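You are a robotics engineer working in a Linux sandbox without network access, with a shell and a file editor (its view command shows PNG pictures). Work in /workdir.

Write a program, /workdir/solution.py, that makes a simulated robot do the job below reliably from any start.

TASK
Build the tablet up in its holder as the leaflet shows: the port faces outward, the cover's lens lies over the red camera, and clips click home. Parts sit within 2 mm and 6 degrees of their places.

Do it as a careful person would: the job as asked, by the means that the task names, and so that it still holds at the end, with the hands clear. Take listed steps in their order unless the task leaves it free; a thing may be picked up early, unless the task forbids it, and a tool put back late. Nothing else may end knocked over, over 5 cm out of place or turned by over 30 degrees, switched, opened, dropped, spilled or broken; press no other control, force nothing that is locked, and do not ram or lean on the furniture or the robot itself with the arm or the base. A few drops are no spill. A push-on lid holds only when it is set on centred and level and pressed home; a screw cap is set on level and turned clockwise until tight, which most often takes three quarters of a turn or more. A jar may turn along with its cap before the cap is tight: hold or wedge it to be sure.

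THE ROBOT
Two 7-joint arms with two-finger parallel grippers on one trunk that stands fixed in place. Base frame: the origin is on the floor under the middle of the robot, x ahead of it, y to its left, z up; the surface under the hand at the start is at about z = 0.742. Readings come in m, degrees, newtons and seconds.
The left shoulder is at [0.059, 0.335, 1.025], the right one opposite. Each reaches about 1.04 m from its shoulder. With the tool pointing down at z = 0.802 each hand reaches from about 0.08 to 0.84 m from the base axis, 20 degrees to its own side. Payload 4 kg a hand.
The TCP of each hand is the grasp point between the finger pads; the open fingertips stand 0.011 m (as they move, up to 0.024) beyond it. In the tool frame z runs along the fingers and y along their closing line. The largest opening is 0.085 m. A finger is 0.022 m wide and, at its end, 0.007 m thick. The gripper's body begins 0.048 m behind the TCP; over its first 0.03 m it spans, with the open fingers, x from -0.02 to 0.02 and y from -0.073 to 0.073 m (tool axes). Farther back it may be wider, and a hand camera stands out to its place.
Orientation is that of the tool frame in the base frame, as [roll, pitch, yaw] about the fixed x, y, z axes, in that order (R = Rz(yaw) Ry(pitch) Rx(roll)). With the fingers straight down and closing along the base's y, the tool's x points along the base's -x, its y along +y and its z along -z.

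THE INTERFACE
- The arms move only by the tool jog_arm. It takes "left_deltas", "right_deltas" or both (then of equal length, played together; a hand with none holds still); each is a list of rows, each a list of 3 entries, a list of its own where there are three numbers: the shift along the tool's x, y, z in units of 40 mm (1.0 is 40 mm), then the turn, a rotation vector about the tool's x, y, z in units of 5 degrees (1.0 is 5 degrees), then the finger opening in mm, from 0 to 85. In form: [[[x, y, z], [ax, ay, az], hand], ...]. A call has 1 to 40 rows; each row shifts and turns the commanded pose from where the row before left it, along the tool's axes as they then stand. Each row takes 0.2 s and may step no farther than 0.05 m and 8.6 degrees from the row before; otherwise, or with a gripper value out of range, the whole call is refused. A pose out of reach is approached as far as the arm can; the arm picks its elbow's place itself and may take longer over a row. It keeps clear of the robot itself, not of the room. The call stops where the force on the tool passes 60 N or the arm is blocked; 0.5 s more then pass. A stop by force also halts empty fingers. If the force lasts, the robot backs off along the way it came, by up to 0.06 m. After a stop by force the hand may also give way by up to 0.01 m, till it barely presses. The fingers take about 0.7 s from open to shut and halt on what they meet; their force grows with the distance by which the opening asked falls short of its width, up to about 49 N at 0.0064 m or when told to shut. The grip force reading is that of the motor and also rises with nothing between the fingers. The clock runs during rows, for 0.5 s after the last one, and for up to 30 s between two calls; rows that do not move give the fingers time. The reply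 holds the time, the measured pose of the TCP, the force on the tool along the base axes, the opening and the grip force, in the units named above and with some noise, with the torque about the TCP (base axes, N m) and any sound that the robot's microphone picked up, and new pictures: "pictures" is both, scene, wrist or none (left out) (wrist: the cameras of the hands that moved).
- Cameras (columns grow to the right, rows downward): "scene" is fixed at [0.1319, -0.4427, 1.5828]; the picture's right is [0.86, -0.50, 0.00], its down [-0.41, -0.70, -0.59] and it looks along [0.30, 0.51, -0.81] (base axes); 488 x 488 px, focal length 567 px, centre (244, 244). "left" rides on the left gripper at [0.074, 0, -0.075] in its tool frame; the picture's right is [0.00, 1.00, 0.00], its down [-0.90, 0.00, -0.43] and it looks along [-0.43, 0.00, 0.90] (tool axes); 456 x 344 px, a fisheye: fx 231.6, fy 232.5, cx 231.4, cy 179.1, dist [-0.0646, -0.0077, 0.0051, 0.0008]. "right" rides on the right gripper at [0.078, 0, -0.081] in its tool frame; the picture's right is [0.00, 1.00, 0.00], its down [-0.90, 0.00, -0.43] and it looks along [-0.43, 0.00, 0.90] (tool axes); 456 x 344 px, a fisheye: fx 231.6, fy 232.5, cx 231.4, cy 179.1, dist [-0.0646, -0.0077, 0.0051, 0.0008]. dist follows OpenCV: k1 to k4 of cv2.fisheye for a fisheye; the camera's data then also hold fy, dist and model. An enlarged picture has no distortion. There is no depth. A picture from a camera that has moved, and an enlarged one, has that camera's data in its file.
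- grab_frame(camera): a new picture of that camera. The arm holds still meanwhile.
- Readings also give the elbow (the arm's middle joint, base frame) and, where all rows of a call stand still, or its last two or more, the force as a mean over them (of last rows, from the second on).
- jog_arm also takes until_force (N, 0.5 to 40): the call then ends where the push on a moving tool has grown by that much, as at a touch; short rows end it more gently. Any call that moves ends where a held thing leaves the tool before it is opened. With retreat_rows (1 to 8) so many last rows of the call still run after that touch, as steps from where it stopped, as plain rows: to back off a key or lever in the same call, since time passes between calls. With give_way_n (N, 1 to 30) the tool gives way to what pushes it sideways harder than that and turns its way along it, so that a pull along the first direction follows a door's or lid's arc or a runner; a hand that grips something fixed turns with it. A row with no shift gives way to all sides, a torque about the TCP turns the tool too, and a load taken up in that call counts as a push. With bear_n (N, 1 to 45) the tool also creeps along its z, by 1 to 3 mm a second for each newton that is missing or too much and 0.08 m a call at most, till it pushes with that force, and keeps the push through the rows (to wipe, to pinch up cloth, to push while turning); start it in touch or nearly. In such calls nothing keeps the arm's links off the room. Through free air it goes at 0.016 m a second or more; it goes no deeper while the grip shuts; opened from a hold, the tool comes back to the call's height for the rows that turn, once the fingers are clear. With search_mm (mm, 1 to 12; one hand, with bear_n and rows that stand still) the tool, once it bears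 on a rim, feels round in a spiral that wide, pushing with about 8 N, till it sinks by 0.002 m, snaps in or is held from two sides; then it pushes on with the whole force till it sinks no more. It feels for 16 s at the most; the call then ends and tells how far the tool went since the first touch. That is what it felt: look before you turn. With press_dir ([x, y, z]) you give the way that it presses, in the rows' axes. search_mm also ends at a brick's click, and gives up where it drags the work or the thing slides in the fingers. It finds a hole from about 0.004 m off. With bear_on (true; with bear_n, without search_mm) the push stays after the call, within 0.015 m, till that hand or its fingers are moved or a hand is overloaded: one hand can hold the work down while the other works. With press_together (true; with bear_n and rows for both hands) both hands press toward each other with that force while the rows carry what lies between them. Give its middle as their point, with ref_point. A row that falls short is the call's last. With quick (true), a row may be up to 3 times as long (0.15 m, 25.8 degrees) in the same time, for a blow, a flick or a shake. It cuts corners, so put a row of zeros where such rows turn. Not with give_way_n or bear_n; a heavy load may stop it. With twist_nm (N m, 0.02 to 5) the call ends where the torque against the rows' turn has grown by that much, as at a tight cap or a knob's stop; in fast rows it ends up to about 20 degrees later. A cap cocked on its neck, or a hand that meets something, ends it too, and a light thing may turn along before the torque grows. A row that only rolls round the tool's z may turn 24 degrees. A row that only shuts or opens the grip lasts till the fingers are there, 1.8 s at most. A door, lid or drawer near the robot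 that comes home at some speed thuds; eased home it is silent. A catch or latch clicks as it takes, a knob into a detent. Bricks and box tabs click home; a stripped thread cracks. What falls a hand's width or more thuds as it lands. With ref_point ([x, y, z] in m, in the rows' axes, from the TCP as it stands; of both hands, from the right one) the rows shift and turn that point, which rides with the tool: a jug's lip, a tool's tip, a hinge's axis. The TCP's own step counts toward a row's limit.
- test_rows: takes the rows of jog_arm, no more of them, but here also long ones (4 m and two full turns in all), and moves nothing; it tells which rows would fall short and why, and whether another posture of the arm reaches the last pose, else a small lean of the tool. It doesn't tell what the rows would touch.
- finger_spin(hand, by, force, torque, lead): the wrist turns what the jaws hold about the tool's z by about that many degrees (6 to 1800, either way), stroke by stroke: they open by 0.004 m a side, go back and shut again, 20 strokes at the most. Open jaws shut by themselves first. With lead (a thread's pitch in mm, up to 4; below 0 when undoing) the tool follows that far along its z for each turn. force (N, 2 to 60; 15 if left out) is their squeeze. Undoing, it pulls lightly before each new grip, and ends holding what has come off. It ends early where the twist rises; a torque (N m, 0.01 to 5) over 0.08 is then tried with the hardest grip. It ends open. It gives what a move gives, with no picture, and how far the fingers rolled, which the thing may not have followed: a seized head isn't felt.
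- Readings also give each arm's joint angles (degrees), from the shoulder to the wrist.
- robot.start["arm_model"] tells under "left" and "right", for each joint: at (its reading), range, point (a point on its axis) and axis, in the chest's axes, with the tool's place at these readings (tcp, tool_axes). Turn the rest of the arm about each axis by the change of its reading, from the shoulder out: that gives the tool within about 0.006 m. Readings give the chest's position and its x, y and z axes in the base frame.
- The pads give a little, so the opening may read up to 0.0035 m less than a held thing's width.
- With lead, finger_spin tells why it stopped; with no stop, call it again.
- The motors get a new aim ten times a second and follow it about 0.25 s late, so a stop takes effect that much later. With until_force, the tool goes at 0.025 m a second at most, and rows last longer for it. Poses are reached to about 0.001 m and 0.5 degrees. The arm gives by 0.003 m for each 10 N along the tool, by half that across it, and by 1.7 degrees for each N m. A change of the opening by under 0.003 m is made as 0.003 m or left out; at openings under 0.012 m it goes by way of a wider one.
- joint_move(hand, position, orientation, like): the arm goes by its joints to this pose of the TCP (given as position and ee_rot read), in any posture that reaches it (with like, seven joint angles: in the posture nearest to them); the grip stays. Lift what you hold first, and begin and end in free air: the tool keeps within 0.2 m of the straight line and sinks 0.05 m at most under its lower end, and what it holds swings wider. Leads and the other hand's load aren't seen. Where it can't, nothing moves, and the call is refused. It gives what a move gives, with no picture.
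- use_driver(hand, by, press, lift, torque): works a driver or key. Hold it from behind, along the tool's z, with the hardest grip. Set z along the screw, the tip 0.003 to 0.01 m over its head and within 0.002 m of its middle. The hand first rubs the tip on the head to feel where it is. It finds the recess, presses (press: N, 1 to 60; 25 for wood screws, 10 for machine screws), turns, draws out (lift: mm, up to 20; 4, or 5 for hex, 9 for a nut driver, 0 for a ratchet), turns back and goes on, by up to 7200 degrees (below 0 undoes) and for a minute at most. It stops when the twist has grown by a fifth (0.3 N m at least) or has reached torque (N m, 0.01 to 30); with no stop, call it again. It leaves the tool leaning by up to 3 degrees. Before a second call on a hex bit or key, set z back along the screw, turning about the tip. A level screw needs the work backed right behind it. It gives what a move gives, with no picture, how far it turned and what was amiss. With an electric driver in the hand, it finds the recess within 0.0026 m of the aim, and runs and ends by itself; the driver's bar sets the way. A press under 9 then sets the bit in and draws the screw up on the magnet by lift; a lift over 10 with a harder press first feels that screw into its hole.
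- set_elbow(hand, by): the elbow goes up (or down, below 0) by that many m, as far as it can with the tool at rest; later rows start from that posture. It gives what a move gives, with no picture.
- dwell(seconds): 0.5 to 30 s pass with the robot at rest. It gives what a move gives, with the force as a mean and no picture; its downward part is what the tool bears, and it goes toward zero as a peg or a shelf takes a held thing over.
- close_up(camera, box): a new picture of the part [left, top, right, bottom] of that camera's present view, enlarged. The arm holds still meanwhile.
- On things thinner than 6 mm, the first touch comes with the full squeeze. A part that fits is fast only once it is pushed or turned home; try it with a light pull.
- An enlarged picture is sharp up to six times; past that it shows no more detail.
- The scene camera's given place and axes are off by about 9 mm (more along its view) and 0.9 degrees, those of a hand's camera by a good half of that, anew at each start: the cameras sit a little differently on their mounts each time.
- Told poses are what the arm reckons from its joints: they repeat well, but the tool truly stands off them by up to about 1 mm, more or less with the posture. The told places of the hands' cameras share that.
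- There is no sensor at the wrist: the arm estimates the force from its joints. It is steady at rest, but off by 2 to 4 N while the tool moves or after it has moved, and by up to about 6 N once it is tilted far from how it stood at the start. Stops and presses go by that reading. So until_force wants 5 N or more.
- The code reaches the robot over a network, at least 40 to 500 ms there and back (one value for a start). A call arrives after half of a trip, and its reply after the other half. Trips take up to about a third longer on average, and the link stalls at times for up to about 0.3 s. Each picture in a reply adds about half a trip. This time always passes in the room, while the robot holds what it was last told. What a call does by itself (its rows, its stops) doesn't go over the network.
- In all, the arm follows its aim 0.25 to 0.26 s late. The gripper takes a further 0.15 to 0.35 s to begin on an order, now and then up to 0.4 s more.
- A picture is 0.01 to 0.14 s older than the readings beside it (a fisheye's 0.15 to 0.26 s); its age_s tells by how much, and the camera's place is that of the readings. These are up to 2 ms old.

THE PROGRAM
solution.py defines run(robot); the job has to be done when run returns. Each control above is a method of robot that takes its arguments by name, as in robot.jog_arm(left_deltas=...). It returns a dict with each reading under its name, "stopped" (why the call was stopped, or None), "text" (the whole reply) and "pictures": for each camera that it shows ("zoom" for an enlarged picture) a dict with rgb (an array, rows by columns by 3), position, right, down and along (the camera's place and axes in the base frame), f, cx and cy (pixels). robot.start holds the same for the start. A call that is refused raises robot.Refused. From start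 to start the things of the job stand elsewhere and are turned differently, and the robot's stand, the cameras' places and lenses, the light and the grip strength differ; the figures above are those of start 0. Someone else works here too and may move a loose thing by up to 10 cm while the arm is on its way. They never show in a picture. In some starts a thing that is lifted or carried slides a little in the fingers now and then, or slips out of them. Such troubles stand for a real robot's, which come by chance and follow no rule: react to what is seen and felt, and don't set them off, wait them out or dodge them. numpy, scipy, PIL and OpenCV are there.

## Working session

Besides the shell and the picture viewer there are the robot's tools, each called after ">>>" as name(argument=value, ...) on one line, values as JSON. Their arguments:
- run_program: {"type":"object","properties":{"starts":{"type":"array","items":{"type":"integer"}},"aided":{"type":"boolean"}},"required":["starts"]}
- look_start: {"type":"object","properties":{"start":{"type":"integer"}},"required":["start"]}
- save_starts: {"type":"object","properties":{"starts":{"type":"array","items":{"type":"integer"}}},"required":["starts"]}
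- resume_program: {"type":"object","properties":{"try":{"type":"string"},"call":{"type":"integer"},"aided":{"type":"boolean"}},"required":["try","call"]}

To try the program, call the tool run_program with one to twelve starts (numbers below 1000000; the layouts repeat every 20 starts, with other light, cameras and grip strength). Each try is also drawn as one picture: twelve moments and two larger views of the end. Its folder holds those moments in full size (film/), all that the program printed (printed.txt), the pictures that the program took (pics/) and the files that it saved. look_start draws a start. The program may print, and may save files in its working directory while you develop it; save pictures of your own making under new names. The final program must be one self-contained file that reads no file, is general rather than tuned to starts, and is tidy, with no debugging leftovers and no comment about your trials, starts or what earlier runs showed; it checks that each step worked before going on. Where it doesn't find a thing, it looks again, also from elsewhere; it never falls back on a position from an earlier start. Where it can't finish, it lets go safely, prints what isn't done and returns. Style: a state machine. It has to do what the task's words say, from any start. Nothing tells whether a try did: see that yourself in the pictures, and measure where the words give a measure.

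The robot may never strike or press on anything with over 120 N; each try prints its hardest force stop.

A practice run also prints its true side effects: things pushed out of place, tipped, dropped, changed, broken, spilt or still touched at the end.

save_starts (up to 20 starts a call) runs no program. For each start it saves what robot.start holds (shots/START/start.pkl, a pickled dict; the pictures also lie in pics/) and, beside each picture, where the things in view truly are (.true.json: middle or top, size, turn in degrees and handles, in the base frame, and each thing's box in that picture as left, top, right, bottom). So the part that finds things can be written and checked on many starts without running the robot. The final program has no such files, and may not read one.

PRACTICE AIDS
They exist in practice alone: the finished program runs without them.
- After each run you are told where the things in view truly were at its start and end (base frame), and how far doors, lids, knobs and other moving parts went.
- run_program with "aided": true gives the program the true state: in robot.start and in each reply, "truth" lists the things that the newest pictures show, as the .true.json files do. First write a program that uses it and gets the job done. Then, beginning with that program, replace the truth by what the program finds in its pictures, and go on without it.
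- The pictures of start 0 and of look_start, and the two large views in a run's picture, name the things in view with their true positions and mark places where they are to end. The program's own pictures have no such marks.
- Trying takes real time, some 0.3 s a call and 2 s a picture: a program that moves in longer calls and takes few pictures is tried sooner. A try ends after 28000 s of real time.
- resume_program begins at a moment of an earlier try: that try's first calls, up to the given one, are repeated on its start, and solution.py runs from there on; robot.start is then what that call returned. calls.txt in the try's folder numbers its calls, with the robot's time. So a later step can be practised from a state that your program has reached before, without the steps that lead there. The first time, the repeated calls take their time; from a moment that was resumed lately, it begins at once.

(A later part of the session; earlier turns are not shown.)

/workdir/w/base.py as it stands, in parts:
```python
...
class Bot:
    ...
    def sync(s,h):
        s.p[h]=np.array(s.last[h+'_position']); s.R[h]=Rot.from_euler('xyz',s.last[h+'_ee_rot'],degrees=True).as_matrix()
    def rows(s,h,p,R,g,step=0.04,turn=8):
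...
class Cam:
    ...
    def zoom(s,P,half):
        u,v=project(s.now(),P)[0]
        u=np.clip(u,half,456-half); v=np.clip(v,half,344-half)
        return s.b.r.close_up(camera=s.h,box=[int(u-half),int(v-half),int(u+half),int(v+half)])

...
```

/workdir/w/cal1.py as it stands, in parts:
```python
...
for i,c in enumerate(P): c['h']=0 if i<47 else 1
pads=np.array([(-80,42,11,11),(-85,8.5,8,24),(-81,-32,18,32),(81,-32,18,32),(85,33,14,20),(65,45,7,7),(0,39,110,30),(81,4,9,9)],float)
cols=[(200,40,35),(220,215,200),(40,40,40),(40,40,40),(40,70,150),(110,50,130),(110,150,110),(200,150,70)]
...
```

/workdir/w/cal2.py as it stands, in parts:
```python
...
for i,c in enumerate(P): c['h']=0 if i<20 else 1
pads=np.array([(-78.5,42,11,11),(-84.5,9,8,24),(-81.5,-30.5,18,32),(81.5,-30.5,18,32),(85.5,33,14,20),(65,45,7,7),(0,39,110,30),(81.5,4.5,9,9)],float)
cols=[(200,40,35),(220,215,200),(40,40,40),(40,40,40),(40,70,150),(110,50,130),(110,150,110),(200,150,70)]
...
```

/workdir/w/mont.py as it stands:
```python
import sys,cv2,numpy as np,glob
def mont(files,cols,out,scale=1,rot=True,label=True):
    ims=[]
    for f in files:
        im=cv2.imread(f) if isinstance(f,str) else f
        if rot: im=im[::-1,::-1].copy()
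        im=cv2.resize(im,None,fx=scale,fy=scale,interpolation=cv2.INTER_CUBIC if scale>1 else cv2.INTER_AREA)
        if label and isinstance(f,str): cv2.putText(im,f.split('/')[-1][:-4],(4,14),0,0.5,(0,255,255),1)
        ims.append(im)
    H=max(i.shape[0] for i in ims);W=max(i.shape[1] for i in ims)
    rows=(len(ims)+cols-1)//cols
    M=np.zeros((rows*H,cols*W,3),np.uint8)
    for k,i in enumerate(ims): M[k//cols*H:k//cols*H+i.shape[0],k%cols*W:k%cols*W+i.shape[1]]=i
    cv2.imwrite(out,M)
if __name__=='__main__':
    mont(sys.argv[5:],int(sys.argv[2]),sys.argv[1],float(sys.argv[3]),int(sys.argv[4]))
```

View /workdir/w/a.png

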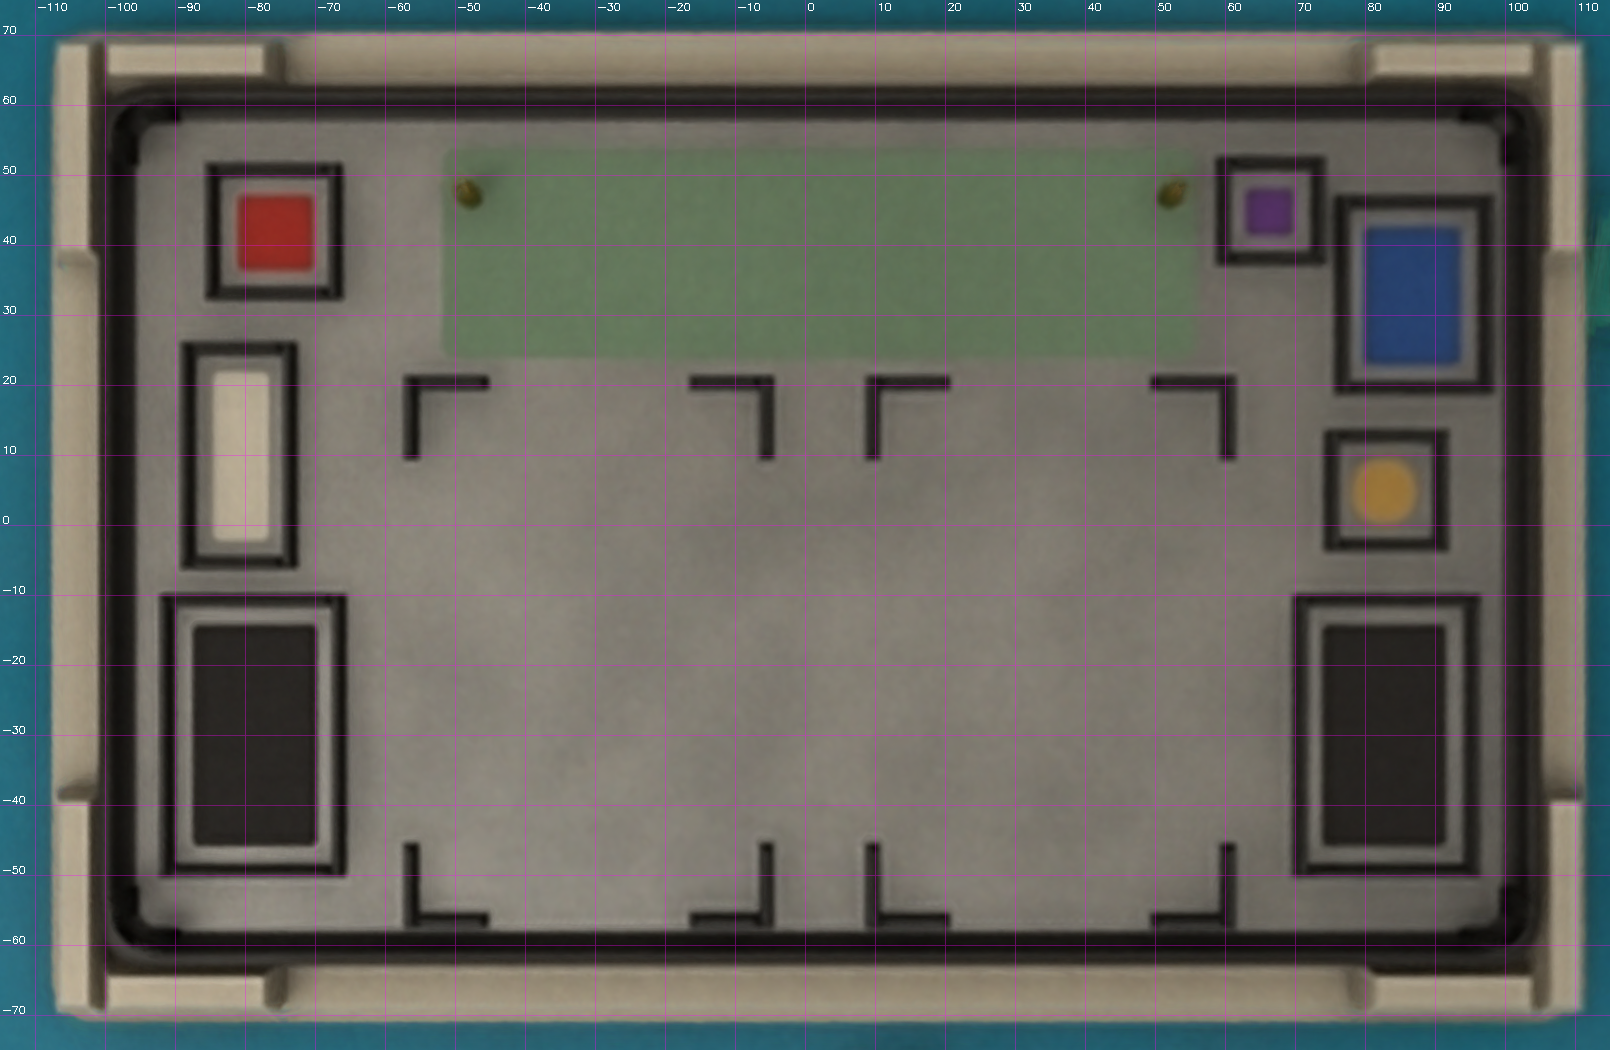

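```bash
cd /workdir/w; sed -i 's/(-78.5,42,11,11),(-84.5,9,8,24),(-81.5,-30.5,18,32),(81.5,-30.5,18,32),(85.5,33,14,20),(65,45,7,7),(0,39,110,30),(81.5,4.5,9,9)/(-78,42,11,11),(-83,10,8,24),(-81,-30,18,32),(81,-30,18,32),(85,33,14,20),(64.5,45,7,7),(0,39,108,30),(81,5,9,9)/' cal2.py; sed -i 's/(-80,42,11,11),(-85,8.5,8,24),(-81,-32,18,32),(81,-32,18,32),(85,33,14,20),(65,45,7,7),(0,39,110,30),(81,4,9,9)/(-78,42,11,11),(-83,10,8,24),(-81,-30,18,32),(81,-30,18,32),(85,33,14,20),(64.5,45,7,7),(0,39,108,30),(81,5,9,9)/' cal1.py; python3 cal2.py | tail -n +44 | head -32; python3 cal1.py | tail -n +22 | head -1; cd ..; d=runs/005_start18/pics; python3 w/mont.py w/a.png 2 1.7 1 $d/042_zoom.png $d/047_zoom.png $d/045_zoom.png $d/035_zoom.png
```

```text
0.21357107908792547 [array([ 9.89, -1.92, -2.73,  1.54, -0.9 , -0.04]), array([ 0.48,  6.8 ,  7.38,  0.37,  0.08, -0.32])] [520.09  42.06 754.04 -89.94]
[[-75.82  41.99  10.71  10.79]
 [-80.91   9.82   8.33  24.24]
 [-78.9  -30.14  17.65  31.9 ]
 [ 78.9  -30.14  17.75  31.77]
 [ 85.15  32.9   18.15  19.8 ]
 [ 62.19  45.     6.39   6.69]
 [  1.33  39.   106.33  30.26]
 [ 83.35   4.83   8.95   8.91]]
003 [-0.29  0.54  0.  ] 0.92
004 [-0.33  0.56 -0.02] 0.77
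005 [0.08 0.29 0.11] 0.79
008 [0.05 0.18 0.11] 0.92
010 [-1.15 -0.25  0.34] 0.43
012 [-0.07 -0.18 -0.04] 0.18
015 [-0.29  0.42 -0.27] 0.41
017 [ 0.87  0.72 -0.22] 0.48
019 [-0.02 -0.25  0.3 ] 0.49
022 [ 0.41 -0.53  0.29] 0.61
025 [-0.37  0.93  0.26] 0.24
027 [ 0.03 -0.28  0.02] 0.19
029 [0.26 0.04 0.17] 0.12
032 [-0.28  0.11  0.36] 0.17
034 [ 1.02  0.83 -0.26] 0.22
037 [-0.68 -0.81 -0.21] 0.24
039 [-0.91  0.37 -0.43] 0.24
042 [ 0.25  0.29 -0.32] 0.52
045 [-1.23  1.03 -0.32] 0.19
048 [-0.5  -1.26  0.6 ] 0.48
141 [-0.15 -0.08 -0.01] 0.13
142 [-0.06 -0.09 -0.01] 0.14
143 [-0.07 -0.1  -0.01] 0.13
0.2738168873759591 [array([-0.19,  4.13,  4.21,  0.31,  0.49, -0.86]), array([-4.67, -2.48, -4.87, -0.63,  0.65, -0.98])] [570.88  39.79 753.51 -88.97]
```

View /workdir/w/a.png

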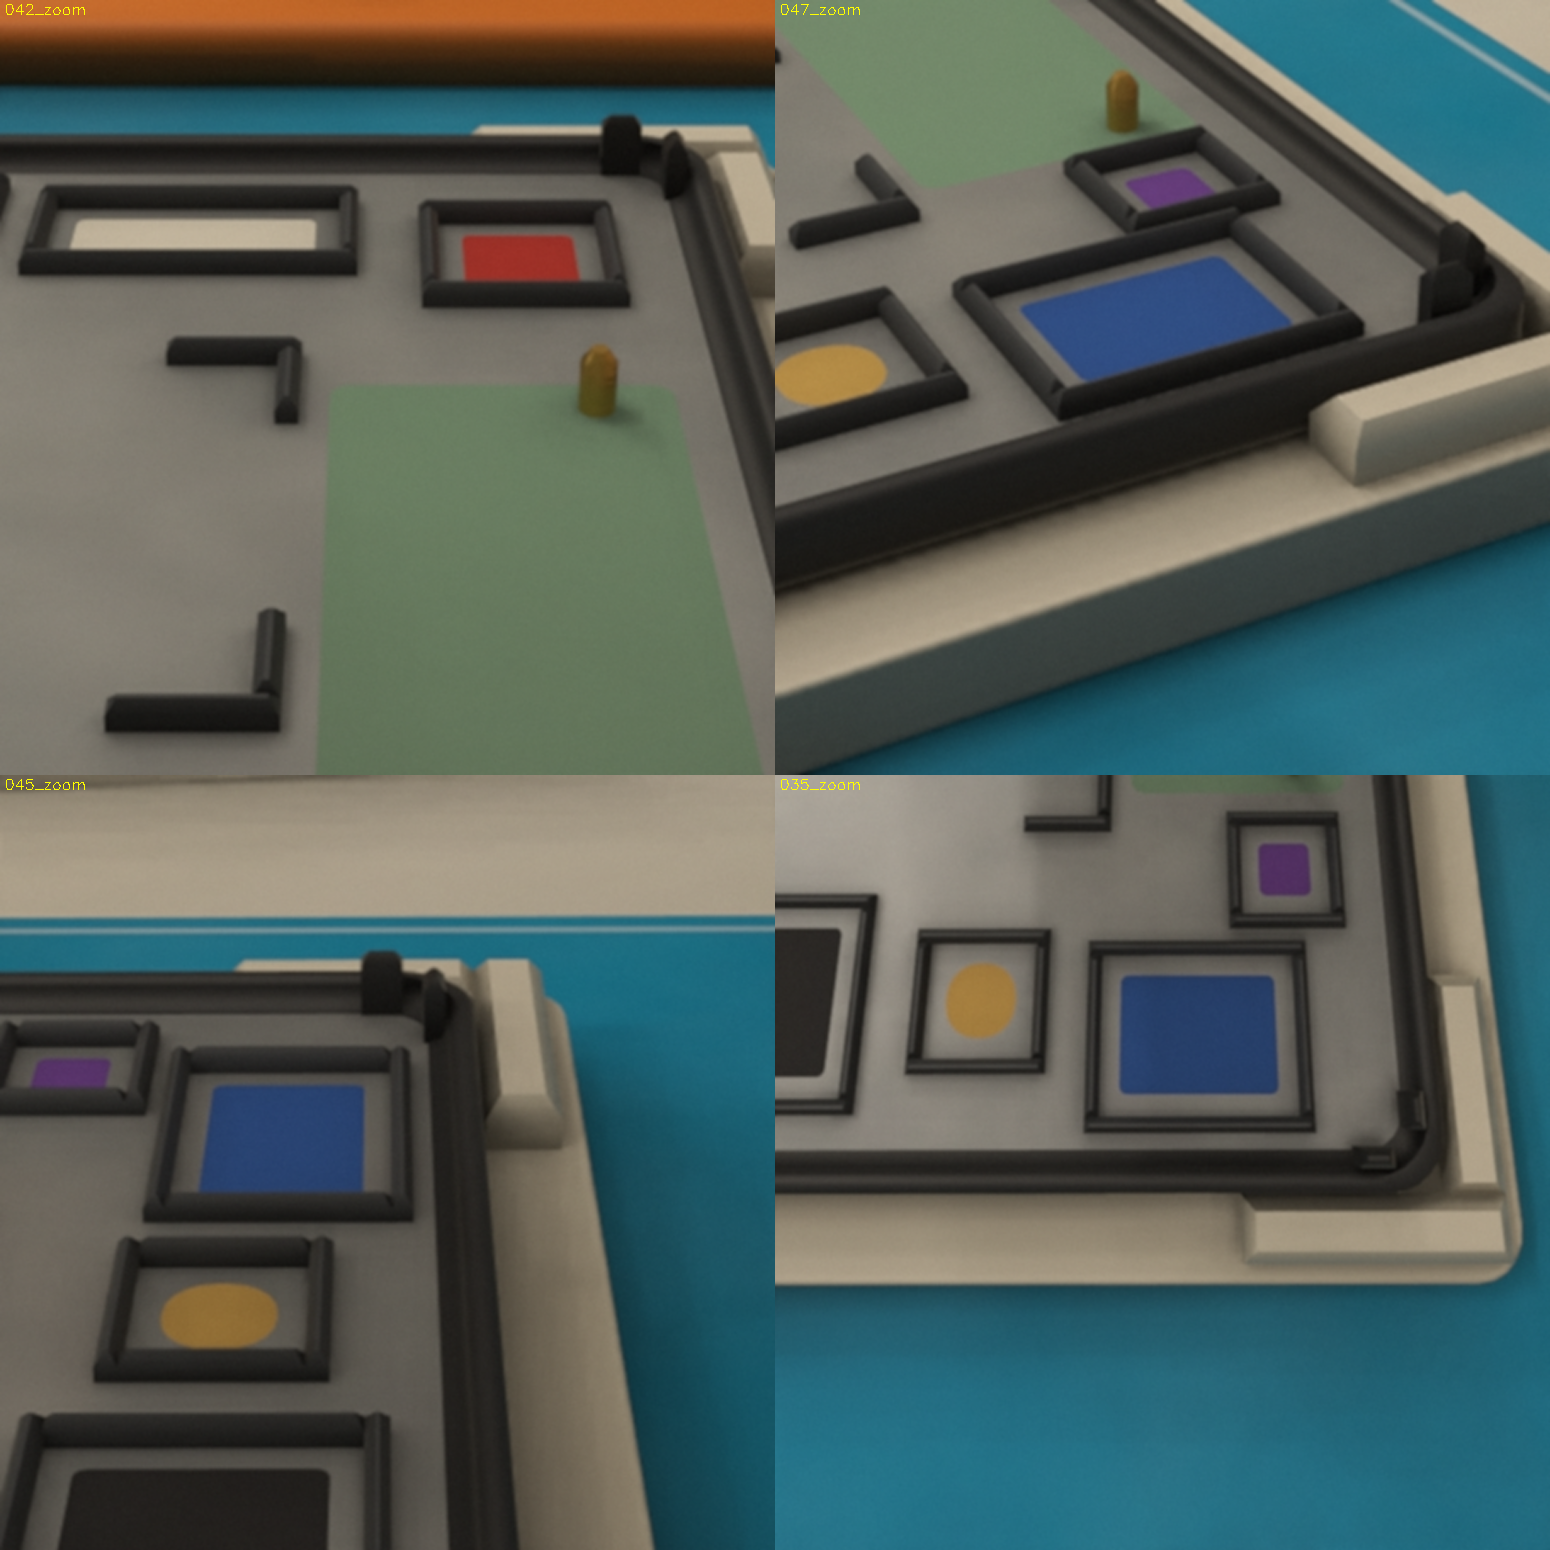

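```bash
mkdir -p /workdir/src; cd /workdir/src; cat > a_geometry.py <<'EOF'
import itertools

import cv2
import numpy as np
from scipy.optimize import least_squares
from scipy.spatial.transform import Rotation


# ----------------------------------------------------------------- geometry

def frame(rotation=np.eye(3), position=(0, 0, 0)):
    out = np.eye(4)
    out[:3, :3] = rotation
    out[:3, 3] = position
    return out


def pose(x=0.0, y=0.0, z=0.0, yaw=0.0):
    c, s = np.cos(np.radians(yaw)), np.sin(np.radians(yaw))
    return np.array([[c, -s, 0, x], [s, c, 0, y], [0, 0, 1, z], [0, 0, 0, 1.0]])


def twist(six):
    """The frame for a shift (mm) and a rotation vector (degrees)."""
    return frame(cv2.Rodrigues(np.radians(np.asarray(six[3:], float)))[0], six[:3])


def untwist(t):
    return np.r_[t[:3, 3], Rotation.from_matrix(t[:3, :3]).as_rotvec(degrees=True)]


def inverse(t):
    return frame(t[:3, :3].T, -t[:3, :3].T @ t[:3, 3])


def apply(t, points):
    return np.asarray(points) @ t[:3, :3].T + t[:3, 3]


def lifted(t, by):
    return pose(z=by) @ t


def yaw_of(t):
    return np.degrees(np.arctan2(t[1, 0], t[0, 0]))


def tilt_of(t):
    return np.degrees(np.arccos(np.clip(t[2, 2], -1, 1)))


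def levelled(t):
    return pose(*t[:3, 3], yaw_of(t))


def wrap(angle, period=360.0):
    return (angle + period / 2) % period - period / 2


def apart(a, b):
    """The level distance between two frames."""
    return float(np.linalg.norm(a[:2, 3] - b[:2, 3]))


def lattice(xs, ys, z=0.0):
    x, y = np.meshgrid(xs, ys)
    return np.stack([x, y, np.full_like(x, z, dtype=float)], -1)


class Solid:
    """An upright prism with rounded corners; with no height it is a print on what lies below."""

    def __init__(self, colour, x, y, w, h, bottom, top=None, radius=0.0, trust=1.0):
        self.colour, self.trust = colour, trust
        self.bottom = bottom
        self.top = bottom + 0.02 if top is None else top
        self.middle, self.half = np.array([x, y], float), np.array([w, h]) / 2
        self.radius = radius
        angles = np.radians(np.arange(0, 360, 15 if radius else 90))
        self.normals = np.c_[np.cos(angles), np.sin(angles)]
        self.offsets = self.normals @ self.middle + abs(self.normals) @ (self.half - radius) + radius

    def outline(self, step):
        """Points along the outline, sharp corners left out, and their outward normals."""
        core = self.half - self.radius
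        points, normals = [], []
        for quarter in range(4):
            axis = quarter % 2
            out = np.eye(2)[axis] * (1 if quarter < 2 else -1)
            along = np.array([-out[1], out[0]])
            reach = core[1 - axis] - max(0.0, 0.7 - self.radius)
            count = int(2 * reach / step + 0.5)
            for k in range(count):
                points.append(out * self.half[axis] + along * reach * ((2 * k + 1) / count - 1))
                normals.append(out)
            count = int(np.pi / 2 * self.radius / step + 0.5) if self.radius > 1.4 else 0
            for k in range(count):
                angle = np.pi / 2 * (k + 0.5) / count
                normals.append(out * np.cos(angle) + along * np.sin(angle))
                points.append(core * (out + along) + self.radius * normals[-1])
        return np.reshape(points, (-1, 2)) + self.middle, np.reshape(normals, (-1, 2))

    def entry(self, origins, rays):
        """How far each downward ray goes till it enters (inf if never), and if by the top."""
        upper = (self.top - origins[:, 2]) / rays[:, 2]
        lower = (self.bottom - origins[:, 2]) / rays[:, 2]
        a = origins[:, :2] + upper[:, None] * rays[:, :2]
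        b = origins[:, :2] + lower[:, None] * rays[:, :2]
        near = np.flatnonzero(((np.minimum(a, b) <= self.middle + self.half)
                               & (np.maximum(a, b) >= self.middle - self.half)).all(1))
        distance, by_top = np.full(len(rays), np.inf), np.zeros(len(rays), bool)
        if len(near):
            out_a = a[near] @ self.normals.T - self.offsets
            out_b = b[near] @ self.normals.T - self.offsets
            cut = out_a / np.where(out_a == out_b, 1e-9, out_a - out_b)
            enter = np.where(out_a > 0, np.where(out_b > 0, 2.0, cut), 0.0).max(1)
            leave = np.where((out_a <= 0) & (out_b > 0), cut, 1.0).min(1)
            depth = upper[near] + enter * (lower[near] - upper[near])
            distance[near] = np.where(enter <= leave, depth, np.inf)
            by_top[near] = enter == 0
        return distance, by_top


class Model:
    """A thing made of solids. Its origin lies under its middle; `period` is its symmetry."""

    def __init__(self, solids, period=360, face=None, step=0.8):
        self.solids, self.period = solids, period
        self.size = 2 * np.max([abs(s.middle) + s.half for s in solids], 0)
        self.height = max(s.top for s in solids)
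        self.face = self.height if face is None else face
        points, normals, owners, trust = [], [], [], []
        for k, s in enumerate(solids):
            xy, out = s.outline(step)
            levels = [(s.top, 1.0)] + [(s.bottom, 0.5)] * (s.top - s.bottom > 0.3)
            for z, weight in levels * (s.trust > 0):
                points += [(*p, z) for p in xy]
                normals += [(*n, 0.0) for n in out]
                owners += [k] * len(xy)
                trust += [weight * s.trust] * len(xy)
        self.points, self.normals = np.array(points), np.array(normals)
        self.owners, self.trust = np.array(owners), np.array(trust)


def cast(scene, origins, rays):
    """Follows rays into a list of (model, frame).

    Gives the first solid on each ray, counted through the whole list (-1 for none),
    the distance to it, and whether it is met on its top.
    """
    origins = np.broadcast_to(origins, rays.shape)
    index, nearest = np.full(len(rays), -1), np.full(len(rays), np.inf)
    on_top, count = np.zeros(len(rays), bool), 0
    for model, at in scene:
        local_origins, local_rays = apply(inverse(at), origins), rays @ at[:3, :3]
        local_rays[:, 2] = np.minimum(local_rays[:, 2], -1e-3)
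        for solid in model.solids:
            distance, by_top = solid.entry(local_origins, local_rays)
            closer = distance < nearest
            index[closer], nearest[closer], on_top[closer] = count, distance[closer], by_top[closer]
            count += 1
    return index, nearest, on_top


def highest(scene, points):
    """The height of the scene over each of the points (-inf where there is nothing)."""
    origins = np.c_[points[:, :2], np.full(len(points), 2000.0)]
    return 2000.0 - cast(scene, origins, np.tile([0.0, 0.0, -1.0], (len(points), 1)))[1]
EOF
cat > b_models.py <<'EOF'


# ------------------------------------------------------------------- the kit

COLOURS = {
    'black': (48, 48, 50), 'floor': (135, 135, 135), 'cream': (195, 192, 178),
    'white': (205, 205, 198), 'steel': (160, 160, 160), 'gold': (200, 160, 70),
    'red': (170, 48, 45), 'purple': (110, 55, 140), 'blue': (45, 78, 150),
    'navy': (20, 25, 55), 'teal': (35, 140, 130), 'yellow': (205, 180, 45),
    'orange': (205, 110, 40), 'amber': (180, 125, 45), 'green': (45, 95, 58),
    'pale green': (108, 142, 112), 'mat': (40, 125, 165), 'finger': (30, 30, 30),
}
METALS = ('steel', 'gold')


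def fence(colour, x, y, w, h, bottom, top, wall=1.8):
    """Four bars round an opening of w by h."""
    dx, dy = (w + wall) / 2, (h + wall) / 2
    return ([Solid(colour, x + s * dx, y, wall, h + 2 * wall, bottom, top, trust=0.5) for s in (-1, 1)]
            + [Solid(colour, x, y + s * dy, w + 2 * wall, wall, bottom, top, trust=0.5) for s in (-1, 1)])


def tablet_model():
    """The frame in its holder; the origin is on the frame's floor, the board's side is +y."""
    solids = [Solid('cream', 0, 0, 221, 141, -12, -4, 5, trust=0.2),
              Solid('floor', 0, 0, 200, 120, -4, 0, trust=0),
              Solid('pale green', 0, 39, 108, 30, 0, radius=1.5)]
    solids += fence('black', 0, 0, 195.6, 115.6, -3.9, 2.5, wall=4.7)
    for colour, x, y, w, h in POCKETS:
        solids.append(Solid(colour, x, y, w - 4, h - 4, 0, radius=4 if colour == 'gold' else 0.8))
        solids += fence('black', x, y, w + 0.8, h + 0.8, 0, 1.7)
    for sx, sy in itertools.product((-1, 1), repeat=2):
        for x in (-33, 33):
            solids.append(Solid('black', x + sx * 25.3, -18 + sy * 33.3, 1.8, 11.8, 0, 1.7, trust=0.5))
            solids.append(Solid('black', x + sx * 20.3, -18 + sy * 38.3, 11.8, 1.8, 0, 1.7, trust=0.5))
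        solids.append(Solid('black', sx * 98.5, sy * 54, 2.5, 5, 0, 6.5, trust=0))
        solids.append(Solid('black', sx * 94, sy * 58.5, 5, 2.5, 0, 6.5, trust=0))
        solids.append(Solid('cream', sx * 106.5, sy * 53.5, 6, 31, -4, 1, trust=0))
        solids.append(Solid('cream', sx * 90, sy * 66.5, 26, 6, -4, 1, trust=0))
    solids += [Solid('gold', x, 47, 3, 3, 0, 6, 1.5, trust=0) for x in (-50, 50)]
    return Model(solids, face=0.5, step=1.5)


POCKETS = [('black', -81, -30, 22, 36), ('black', 81, -30, 22, 36), ('red', -78, 42, 15, 15),
           ('white', -83, 10, 12, 28), ('purple', 64.5, 45, 11, 11), ('blue', 85, 33, 18, 24),
           ('gold', 81, 5, 13, 13)]
TABLET = tablet_model()
EOF
cat > c_vision.py <<'EOF'


# -------------------------------------------------------------------- vision

class Picture:
    """A picture with its camera's frame (x right, y down, z along), colours evened out by `gain`."""

    def __init__(self, data, mount=np.eye(4), gain=1.0):
        self.data = data
        axes = Rotation.from_matrix(np.c_[data['right'], data['down'], data['along']]).as_matrix()
        self.told = frame(axes, 1000 * np.asarray(data['position']))
        self.camera = self.told @ mount
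        self.image = cv2.GaussianBlur(np.float32(data['rgb'] * gain), (0, 0), 0.8)
        self.blockers = []

    @property
    def eye(self):
        return self.camera[:3, 3]

    def project(self, points, camera=None):
        camera, d = self.camera if camera is None else camera, self.data
        q = (points - camera[:3, 3]) @ camera[:3, :3]
        if d.get('model') == 'fisheye':
            r = np.hypot(q[..., 0], q[..., 1])
            angle = np.arctan2(r, q[..., 2])
            scale = angle * np.polyval([*d['dist'][::-1], 1], angle ** 2) / np.maximum(r, 1e-9)
        else:
            scale = 1 / np.maximum(q[..., 2], 1e-3)
        focal = np.array([d['f'], d.get('fy', d['f'])])
        return q[..., :2] * scale[..., None] * focal + (d['cx'], d['cy'])

    def scale(self, point):
        """Pixels for each millimetre at that point."""
        return self.data['f'] / max((point - self.eye) @ self.camera[:3, 2], 1.0)

    def inside(self, pixels, margin=2):
        rows, columns = self.image.shape[:2]
        return ((pixels > margin) & (pixels < (columns - margin, rows - margin))).all(-1)

    def sample(self, pixels):
        at = np.float32(pixels - 0.5)
        return cv2.remap(self.image, at[..., 0], at[..., 1], cv2.INTER_LINEAR,
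                         borderMode=cv2.BORDER_REPLICATE)


def likeness(image, name):
    """From 0 to 1, how well each pixel fits a colour, allowing for shade and shine."""
    colour = np.float32(COLOURS[name])
    total, wanted = image.sum(-1, keepdims=True) + 45, colour.sum() + 45
    hue = (((image + 15) / total - (colour + 15) / wanted) ** 2).sum(-1) / 0.085 ** 2
    light = (np.log(total[..., 0] / wanted) / (0.9 if name in METALS else 0.55)) ** 2
    return np.float32(1 / (1 + (hue + light) ** 2))


def edge_field(image, floor):
    """The edges' direction as a doubled-angle vector whose length saturates at 1."""
    root = np.sqrt(image + 4)
    gx, gy = (cv2.Sobel(root, cv2.CV_32F, *axis, scale=0.125) for axis in ((1, 0), (0, 1)))
    xx, yy, xy = (cv2.GaussianBlur(p.sum(-1), (0, 0), 0.6) for p in (gx * gx, gy * gy, gx * gy))
    return np.dstack([xx - yy, 2 * xy]) / (xx + yy + floor ** 2)[..., None]


class Plan:
    """Part of a picture, redrawn as the plane z = 0 of `base` looks from above."""

    def __init__(self, picture, base, half, density):
        self.picture, self.base, self.density = picture, base, density
        self.counts = np.ceil(np.broadcast_to(half, 2) * density).astype(int)
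        grid = lattice(*(np.arange(-n, n + 1) / density for n in self.counts))
        pixels = picture.project(apply(base, grid))
        self.seen = picture.inside(pixels)
        shrink = picture.scale(base[:3, 3]) / density
        source = picture.image
        if shrink > 1.5:
            source = cv2.GaussianBlur(source, (0, 0), 0.45 * shrink)
        at = np.float32(pixels - 0.5)
        self.image = cv2.remap(source, at[..., 0], at[..., 1], cv2.INTER_LINEAR,
                               borderMode=cv2.BORDER_REPLICATE)
        self.edges = np.float32(edge_field(self.image, 0.3) * self.seen[..., None])
        self.colours = {}

    def colour(self, name):
        if name not in self.colours:
            self.colours[name] = likeness(self.image, name) * self.seen
        return self.colours[name]

    def match(self, model, yaw, ray):
        """How well the model, turned by yaw and seen along the ray, fits at each pixel."""
        turn = pose(z=-model.face, yaw=yaw)
        counts = np.ceil((abs(turn[:2, :2]) @ model.size / 2 + 2) * self.density + 2).astype(int)
        grid = lattice(*(np.arange(-n, n + 1) / self.density for n in counts))
        rays = np.tile(ray, (grid.size // 3, 1))
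        index, _, on_top = cast([(model, turn)], grid.reshape(-1, 3) - 100 * rays, rays)
        index, on_top = index.reshape(grid.shape[:2]), on_top.reshape(grid.shape[:2])
        names = np.array([s.colour for s in model.solids] + [''])[index]
        shades = np.float32([COLOURS[s.colour] for s in model.solids] + [(0, 255, 255)])[index]
        edges = np.float32(edge_field(cv2.GaussianBlur(shades, (0, 0), 0.6), 1.0))
        edges /= np.linalg.norm(edges, axis=2).sum()

        def spread(image, kernel):
            border = counts[1], counts[1], counts[0], counts[0]
            return cv2.matchTemplate(cv2.copyMakeBorder(image, *border, cv2.BORDER_CONSTANT),
                                     kernel, cv2.TM_CCORR)

        colours, weights = 0.0, 0.0
        for name in sorted(set(names[on_top]) - {''}):
            patch = np.float32((names == name) & on_top)
            weight = np.sqrt(patch.sum())
            colours = colours + weight * np.log(spread(self.colour(name), patch / patch.sum()).clip(0) + 0.03)
            weights += weight
        return spread(self.edges, edges).clip(0) * np.exp(colours / weights)

    def search(self, model, yaws, count=1):
        """The best places of the model in this plane, as (score, frame), the best first."""
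        ray = (self.base[:3, 3] - self.picture.eye) @ self.base[:3, :3]
        best, best_yaw = np.zeros(self.seen.shape, np.float32), np.zeros(self.seen.shape)
        for yaw in yaws:
            score = self.match(model, yaw, ray / np.linalg.norm(ray))
            best_yaw[score > best] = yaw
            best = np.maximum(best, score)
        found = []
        for _ in range(count):
            row, column = np.unravel_index(best.argmax(), best.shape)
            x, y = (np.array([column, row]) - self.counts) / self.density
            found.append((float(best[row, column]), self.base @ pose(x, y, -model.face, best_yaw[row, column])))
            cv2.circle(best, (int(column), int(row)), int(0.6 * model.size.min() * self.density), 0, -1)
        return found


class Edges:
    """Those edges of a model that a picture should show, and where they are found in it."""

    def __init__(self, picture, model, at, others=()):
        self.picture = picture
        scene = [(model, at), *others, *picture.blockers]
        names = np.array([s.colour for m, _ in scene for s in m.solids] + [''])
        shades = np.float32([COLOURS.get(name, (0, 0, 0)) for name in names])
        shown = np.flatnonzero(picture.inside(picture.project(apply(at, model.points)), 6))
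        points, normals = model.points[shown], model.normals[shown]
        inner, _, inner_top = cast(scene, picture.eye, apply(at, points - 0.3 * normals) - picture.eye)
        outer, _, outer_top = cast(scene, picture.eye, apply(at, points + 0.3 * normals) - picture.eye)
        keep = (inner == model.owners[shown]) & (names[inner] != names[outer]) & (names[outer] != 'finger')
        self.points, self.normals, self.trust = points[keep], normals[keep], model.trust[shown][keep]
        self.within = (shades[inner] * np.where(inner_top, 1, 0.6)[:, None])[keep]
        self.beyond = (shades[outer] * np.where(outer_top, 1, 0.6)[:, None])[keep]
        self.open = (outer < 0)[keep]
        self.signed = (~np.isin(names[inner], METALS) & (inner_top | (names[inner] == 'black')))[keep]
        self.scale = picture.scale(at[:3, 3])

    def find(self, at, reach):
        """Looks for each edge across its line, up to `reach` mm from where `at` puts it."""
        if not len(self.points):
            self.pixels, self.across, self.weight = np.zeros((0, 2)), np.zeros((0, 2)), np.zeros(0)
            return
        project = self.picture.project
        pixels = project(apply(at, self.points))
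        along = project(apply(at, self.points + 0.1 * np.cross((0, 0, 1), self.normals))) - pixels
        outward = project(apply(at, self.points + 0.1 * self.normals)) - pixels
        across = along[:, ::-1] * (1, -1) / np.linalg.norm(along, axis=1, keepdims=True)
        across *= np.sign((across * outward).sum(1, keepdims=True))
        span = max(1.5, reach * self.scale)
        steps = np.arange(-np.ceil(2 * span) - 3, np.ceil(2 * span) + 4) / 2
        profile = self.picture.sample(pixels[:, None] + across[:, None] * steps[:, None])
        change, steps = profile[:, :-4] - profile[:, 4:], steps[2:-2]
        wanted = self.within - np.where(self.open[:, None], profile[:, -1], self.beyond)
        wanted /= np.linalg.norm(wanted, axis=1, keepdims=True) + 1e-6
        strength = np.where(self.signed[:, None], (change * wanted[:, None]).sum(2),
                            np.linalg.norm(change, axis=2))
        peak = (strength[:, 1:-1] >= strength[:, :-2]) & (strength[:, 1:-1] > strength[:, 2:])
        merit = np.where(peak, strength[:, 1:-1] * (1 - 0.4 * (steps[1:-1] / span) ** 2), 0)
        k, rows = merit.argmax(1) + 1, np.arange(len(pixels))
        before, top, after = (strength[rows, k + shift] for shift in (-1, 0, 1))
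        offset = steps[k] + np.clip(0.25 * (before - after) / np.minimum(before - 2 * top + after, -1e-6), -0.3, 0.3)
        self.pixels, self.across = pixels + across * offset[:, None], across
        self.weight = self.trust * np.clip((merit.max(1) - 3) / 8, 0, 1)

    def errors(self, at, camera=None):
        """How far the found edges lie from the model's, in mm."""
        pixels = self.picture.project(apply(at, self.points), camera)
        return ((pixels - self.pixels) * self.across).sum(1) / self.scale

    def residuals(self, at, reach, camera=None):
        """The errors, robustly squashed and so weighed that a picture counts as a few readings."""
        errors, knee = self.errors(at, camera), max(0.3 * reach, 0.35 / self.scale)
        squashed = np.sign(errors) * knee * np.sqrt(np.log1p((errors / knee) ** 2))
        return squashed * np.sqrt(self.weight * 16 / max(self.trust.sum(), 30)) / 0.08

    def support(self, at):
        """The share of the edges that are found where the model has them."""
        close = abs(self.errors(at)) < max(0.3, 0.7 / self.scale)
        return float((self.trust * close * (self.weight > 0.2 * self.trust)).sum() / max(self.trust.sum(), 1e-6))


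def fit(pictures, model, start, sigma, others=(), prior=None, reaches=(1.6, 1.0, 0.6, 0.5)):
    """Moves a model till its edges lie on those in the pictures.

    `sigma` tells how far it may lie from `prior` along and about its own axes.
    Gives the frame and the share of its edges that are confirmed.
    """
    prior, at = start if prior is None else prior, start
    for number, reach in enumerate(reaches):
        if number in (0, len(reaches) - 2):
            views = [Edges(p, model, at, others) for p in pictures]
        for view in views:
            view.find(at, reach)

        def residuals(six):
            trial = prior @ twist(six)
            return np.concatenate([v.residuals(trial, reach) for v in views] + [six / np.asarray(sigma)])

        at = prior @ twist(least_squares(residuals, untwist(inverse(prior) @ at), max_nfev=12).x)
    return at, min(view.support(at) for view in views)
EOF
cd ../w; cat > lib.py <<'EOF'
import glob,json,pickle,time,os
for _f in sorted(glob.glob('/workdir/src/[a-z]_*.py')): exec(compile(open(_f).read(),_f,'exec'))
np.set_printoptions(suppress=True,precision=2,linewidth=160)
def load(f):
    j=json.load(open(f.replace('.png','.json')))
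    j={k:(np.array(v) if isinstance(v,list) else v) for k,v in j.items()}
    j['rgb']=cv2.imread(f)[...,::-1].copy(); j['name']=f.split('/')[-1][:3]
    return j
def zooms(run): return [load(f) for f in sorted(glob.glob(f'/workdir/runs/{run}*/pics/*zoom.png'))]
def save(f,im): cv2.imwrite(f,np.clip(im,0,255).astype(np.uint8)[...,::-1])
def overlay(pic,model,at,others=(),k=2,reach=0.5):
    e=Edges(pic,model,at,others); e.find(at,reach)
    im=cv2.resize(np.clip(pic.data['rgb']*1.3,0,255).astype(np.uint8),None,fx=k,fy=k,interpolation=cv2.INTER_CUBIC)
    if len(e.points):
      for p,er,w,t in zip(pic.project(apply(at,e.points)),e.errors(at),e.weight,e.trust):
        good=abs(er)<max(0.3,0.7/e.scale) and w>0.2*t
        cv2.circle(im,tuple(int(v) for v in ((p*k-0.5)*16)),14,(0,255,0) if good else (255,0,255),-1,cv2.LINE_AA,4)
    return im
def tile(ims,cols):
    H=max(i.shape[0] for i in ims);W=max(i.shape[1] for i in ims)
    M=np.zeros(((len(ims)+cols-1)//cols*H,cols*W,3),np.uint8)
    for k,i in enumerate(ims): M[k//cols*H:k//cols*H+i.shape[0],k%cols*W:k%cols*W+i.shape[1]]=np.clip(i,0,255)
    return M
EOF
cat > cal4.py <<'EOF'
from lib import *
import sys
def calib(datas,guess):
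    V=[]
    for d in datas:
        t0=time.time()
        p=Picture(d)
        c=[Plan(p,lifted(guess,dz),(130,90),0.8).search(TABLET,(-1,0,1))[0] for dz in (-8,-4,0,4,8)]
        sc,at=max(c,key=lambda v:v[0])
        at,q=fit([p],TABLET,at,(5,5,5,1,1,2),reaches=(2.2,1.6,1.0,0.6,0.5))
        e=Edges(p,TABLET,at); e.find(at,0.6); V.append(e)
    un=lambda x:(twist(x[:6]),guess@pose(*x[6:]))
    def res(x):
        m,T=un(x); return np.concatenate([e.residuals(T,reach,e.picture.told@m) for e in V]+[x[:6]/[8,8,8,1,1,1]])
    x=np.zeros(10)
    for reach in (30,3,0.6): x=least_squares(res,x).x
    m,T=un(x); print('mount',x[:6],'tablet',T[:3,3],yaw_of(T))
    for e in V:
        p=Picture(e.picture.data,m); at,q=fit([p],TABLET,T,(5,5,5,.01,.01,2))
        print(p.data['name'],untwist(inverse(T)@at)[[0,1,2,5]],round(q,2),end=' | ')
    print()
    return m,T
if __name__=='__main__':
    Z=zooms('006'); out={}
    out['0l']=calib(Z[3:20],pose(520,40,754,-90)); out['0r']=calib(Z[23:40],pose(520,40,754,-90))
    Z=zooms('005')
    out['18l']=calib(Z[0:9],pose(570,40,754,-90)); out['18r']=calib(Z[47:56],pose(570,40,754,-90))
    pickle.dump(out,open('cals.pkl','wb'))
EOF
time python3 cal4.py
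```

```text
mount [  1.92  -5.04 -20.    -0.12  -0.16  -0.01] tablet [520.75  40.29 753.54] -89.92770115564845
008 [-0.11  0.16 -0.02  0.01] 0.78 | 010 [ 0.14 -0.24 -0.43  0.01] 0.85 | 012 [-0.16 -0.04 -0.16 -0.02] 0.74 | 015 [ 0.25  0.   -0.25 -0.02] 0.72 | 017 [-0.04  0.07 -0.05  0.03] 0.77 | 019 [ 0.06 -0.11 -0.08  0.02] 0.83 | 022 [ 0.14  0.15 -0.07 -0.01] 0.71 | 025 [ 0.25  0.26  0.04 -0.01] 0.83 | 027 [-0.28 -0.1   0.03  0.01] 0.87 | 029 [-0.03  0.17  0.2   0.01] 0.88 | 032 [-0.02 -0.09 -0.14 -0.  ] 0.86 | 034 [-0.2  -0.01 -0.04 -0.01] 0.85 | 037 [ 0.1   0.07 -0.1   0.  ] 0.84 | 039 [ 0.05 -0.1  -0.01 -0.02] 0.88 | 042 [0.14 0.21 0.13 0.  ] 0.86 | 045 [ 0.25  0.12 -0.18 -0.01] 0.85 | 048 [ 0.03  0.01  0.17 -0.01] 0.77 | 
mount [ 0.63  6.84  7.51  0.37  0.02 -0.26] tablet [520.04  39.74 753.86] -90.02302158880312
145 [-0.13 -0.18 -0.13 -0.  ] 0.81 | 147 [-0.08  0.18 -0.01 -0.01] 0.85 | 150 [-0.05 -0.   -0.06 -0.01] 0.78 | 152 [ 0.03  0.06 -0.13 -0.  ] 0.74 | 154 [0.14 0.04 0.27 0.01] 0.81 | 156 [ 0.27  0.08  0.04 -0.01] 0.85 | 158 [-0.12  0.22 -0.14 -0.01] 0.73 | 161 [-0.11  0.11 -0.21  0.03] 0.81 | 163 [-0.11 -0.11 -0.09  0.01] 0.87 | 165 [-0.12 -0.2   0.29  0.01] 0.86 | 167 [ 0.08 -0.16  0.1  -0.01] 0.88 | 169 [ 0.06  0.07 -0.07  0.02] 0.88 | 172 [ 0.14 -0.04  0.04 -0.01] 0.88 | 174 [ 0.05 -0.11 -0.08  0.01] 0.85 | 176 [0.14 0.15 0.05 0.  ] 0.87 | 178 [-0.04  0.06 -0.01 -0.  ] 0.87 | 181 [ 0.01 -0.01  0.11 -0.02] 0.81 | 
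mount [ 0.21  2.97  6.77  0.08  0.56 -0.77] tablet [569.91  40.42 752.55] -89.03089853934405
004 [0.07 0.1  0.14 0.05] 0.72 | 006 [ 0.18  1.62  0.46 -0.3 ] 0.62 | 008 [-0.13  0.2  -0.01 -0.04] 0.79 | 011 [-0.06 -0.26 -0.46 -0.07] 0.84 | 013 [ 0.05 -0.58 -0.54 -0.02] 0.75 | 015 [ 0.23  0.05 -0.45 -0.01] 0.82 | 018 [-0.08  0.09  0.04  0.05] 0.83 | 021 [-0.4   0.01 -0.26 -0.06] 0.78 | 023 [ 0.01  0.02 -0.25  0.09] 0.81 | 
mount [-3.84 -2.34 -3.55 -0.59  0.54 -1.06] tablet [570.96  39.6  753.56] -88.92233688454937
121 [ 0.14 -0.05  0.43 -0.08] 0.77 | 123 [-0.49 -0.02 -0.32  0.09] 0.68 | 125 [0.3  0.13 0.23 0.1 ] 0.83 | 127 [-0.1  -0.05 -0.02  0.14] 0.86 | 130 [ 0.05 -0.16 -0.26 -0.13] 0.8 | 132 [-0.17  0.15 -0.19 -0.01] 0.89 | 134 [-0.15 -0.14 -0.03  0.02] 0.87 | 137 [0.34 0.09 0.22 0.02] 0.86 | 139 [ 0.12 -0.05 -0.16 -0.12] 0.87 | 
real	2m10.029s
user	3m52.499s
sys	0m2.958s
```

```bash
cd /workdir/w; cat >> lib.py <<'EOF'
def orthoview(pic,O,u0,u1,v0,v1,s,z=0,step=5):
    g=lattice(u0+(np.arange(int((u1-u0)*s))+.5)/s,v1-(np.arange(int((v1-v0)*s))+.5)/s,z)
    m=np.float32(pic.project(apply(O,g))-0.5)
    im=np.clip(cv2.remap(pic.data['rgb'],m[...,0],m[...,1],cv2.INTER_CUBIC)*1.25,0,255).astype(np.uint8); o=im.copy()
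    if not step: return im
    for u in np.arange(np.ceil(u0/step)*step,u1,step):
        x=int((u-u0)*s); cv2.line(o,(x,0),(x,im.shape[0]),(255,0,255),1)
        for a in (im,o): cv2.putText(a,'%g'%u,(x+2,10),0,0.35,(255,255,255),1)
    for v in np.arange(np.ceil(v0/step)*step,v1,step):
        y=int((v1-v)*s); cv2.line(o,(0,y),(im.shape[1],y),(255,0,255),1)
        for a in (im,o): cv2.putText(a,'%g'%v,(2,y-2),0,0.35,(255,255,255),1)
    return cv2.addWeighted(im,0.6,o,0.4,0)
def pics18():
    C=pickle.load(open('/workdir/w/cals.pkl','rb'))
    return {d['name']:Picture(d,C['18l' if int(d['name'])<120 else '18r'][0]) for d in zooms('005')}
EOF
cat > o2.py <<'EOF'
from lib import *
P=pics18()
L=[('141',457,-11,749,102,20),('056',376,109,748,-74,20),('061',392,150,748,0,10),('066',432,305,745,-169,13.33),('146',618,-116,749,44,10),('074',463,147,748,-171,10),('171',442,-59,746,92,10),('177',389,-136,746,-160,20),('184',383,-52,747,-103,10),('086',312,22,745,-50,10)]
save('a.png',tile([orthoview(P[n],pose(x,y,z,a),-h,h,-h,h,200/h,step=2) for n,x,y,z,a,h in L],4))
A=orthoview(P['150'],pose(490,-175,750.6,-90),-58,-10,-18,18,15,step=2);B=orthoview(P['155'],pose(490,-175,750.6,-90),-20,20,-18,18,15,step=2);C=orthoview(P['159'],pose(490,-175,750.6,-90),14,58,-18,18,15,step=2)
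D=orthoview(P['164'],pose(645,-193,748,-90),-30,30,-41,41,6.5,step=5)
save('b.png',tile([A,C,B,D],2))
EOF
python3 o2.py
```

```text
(no output)
```

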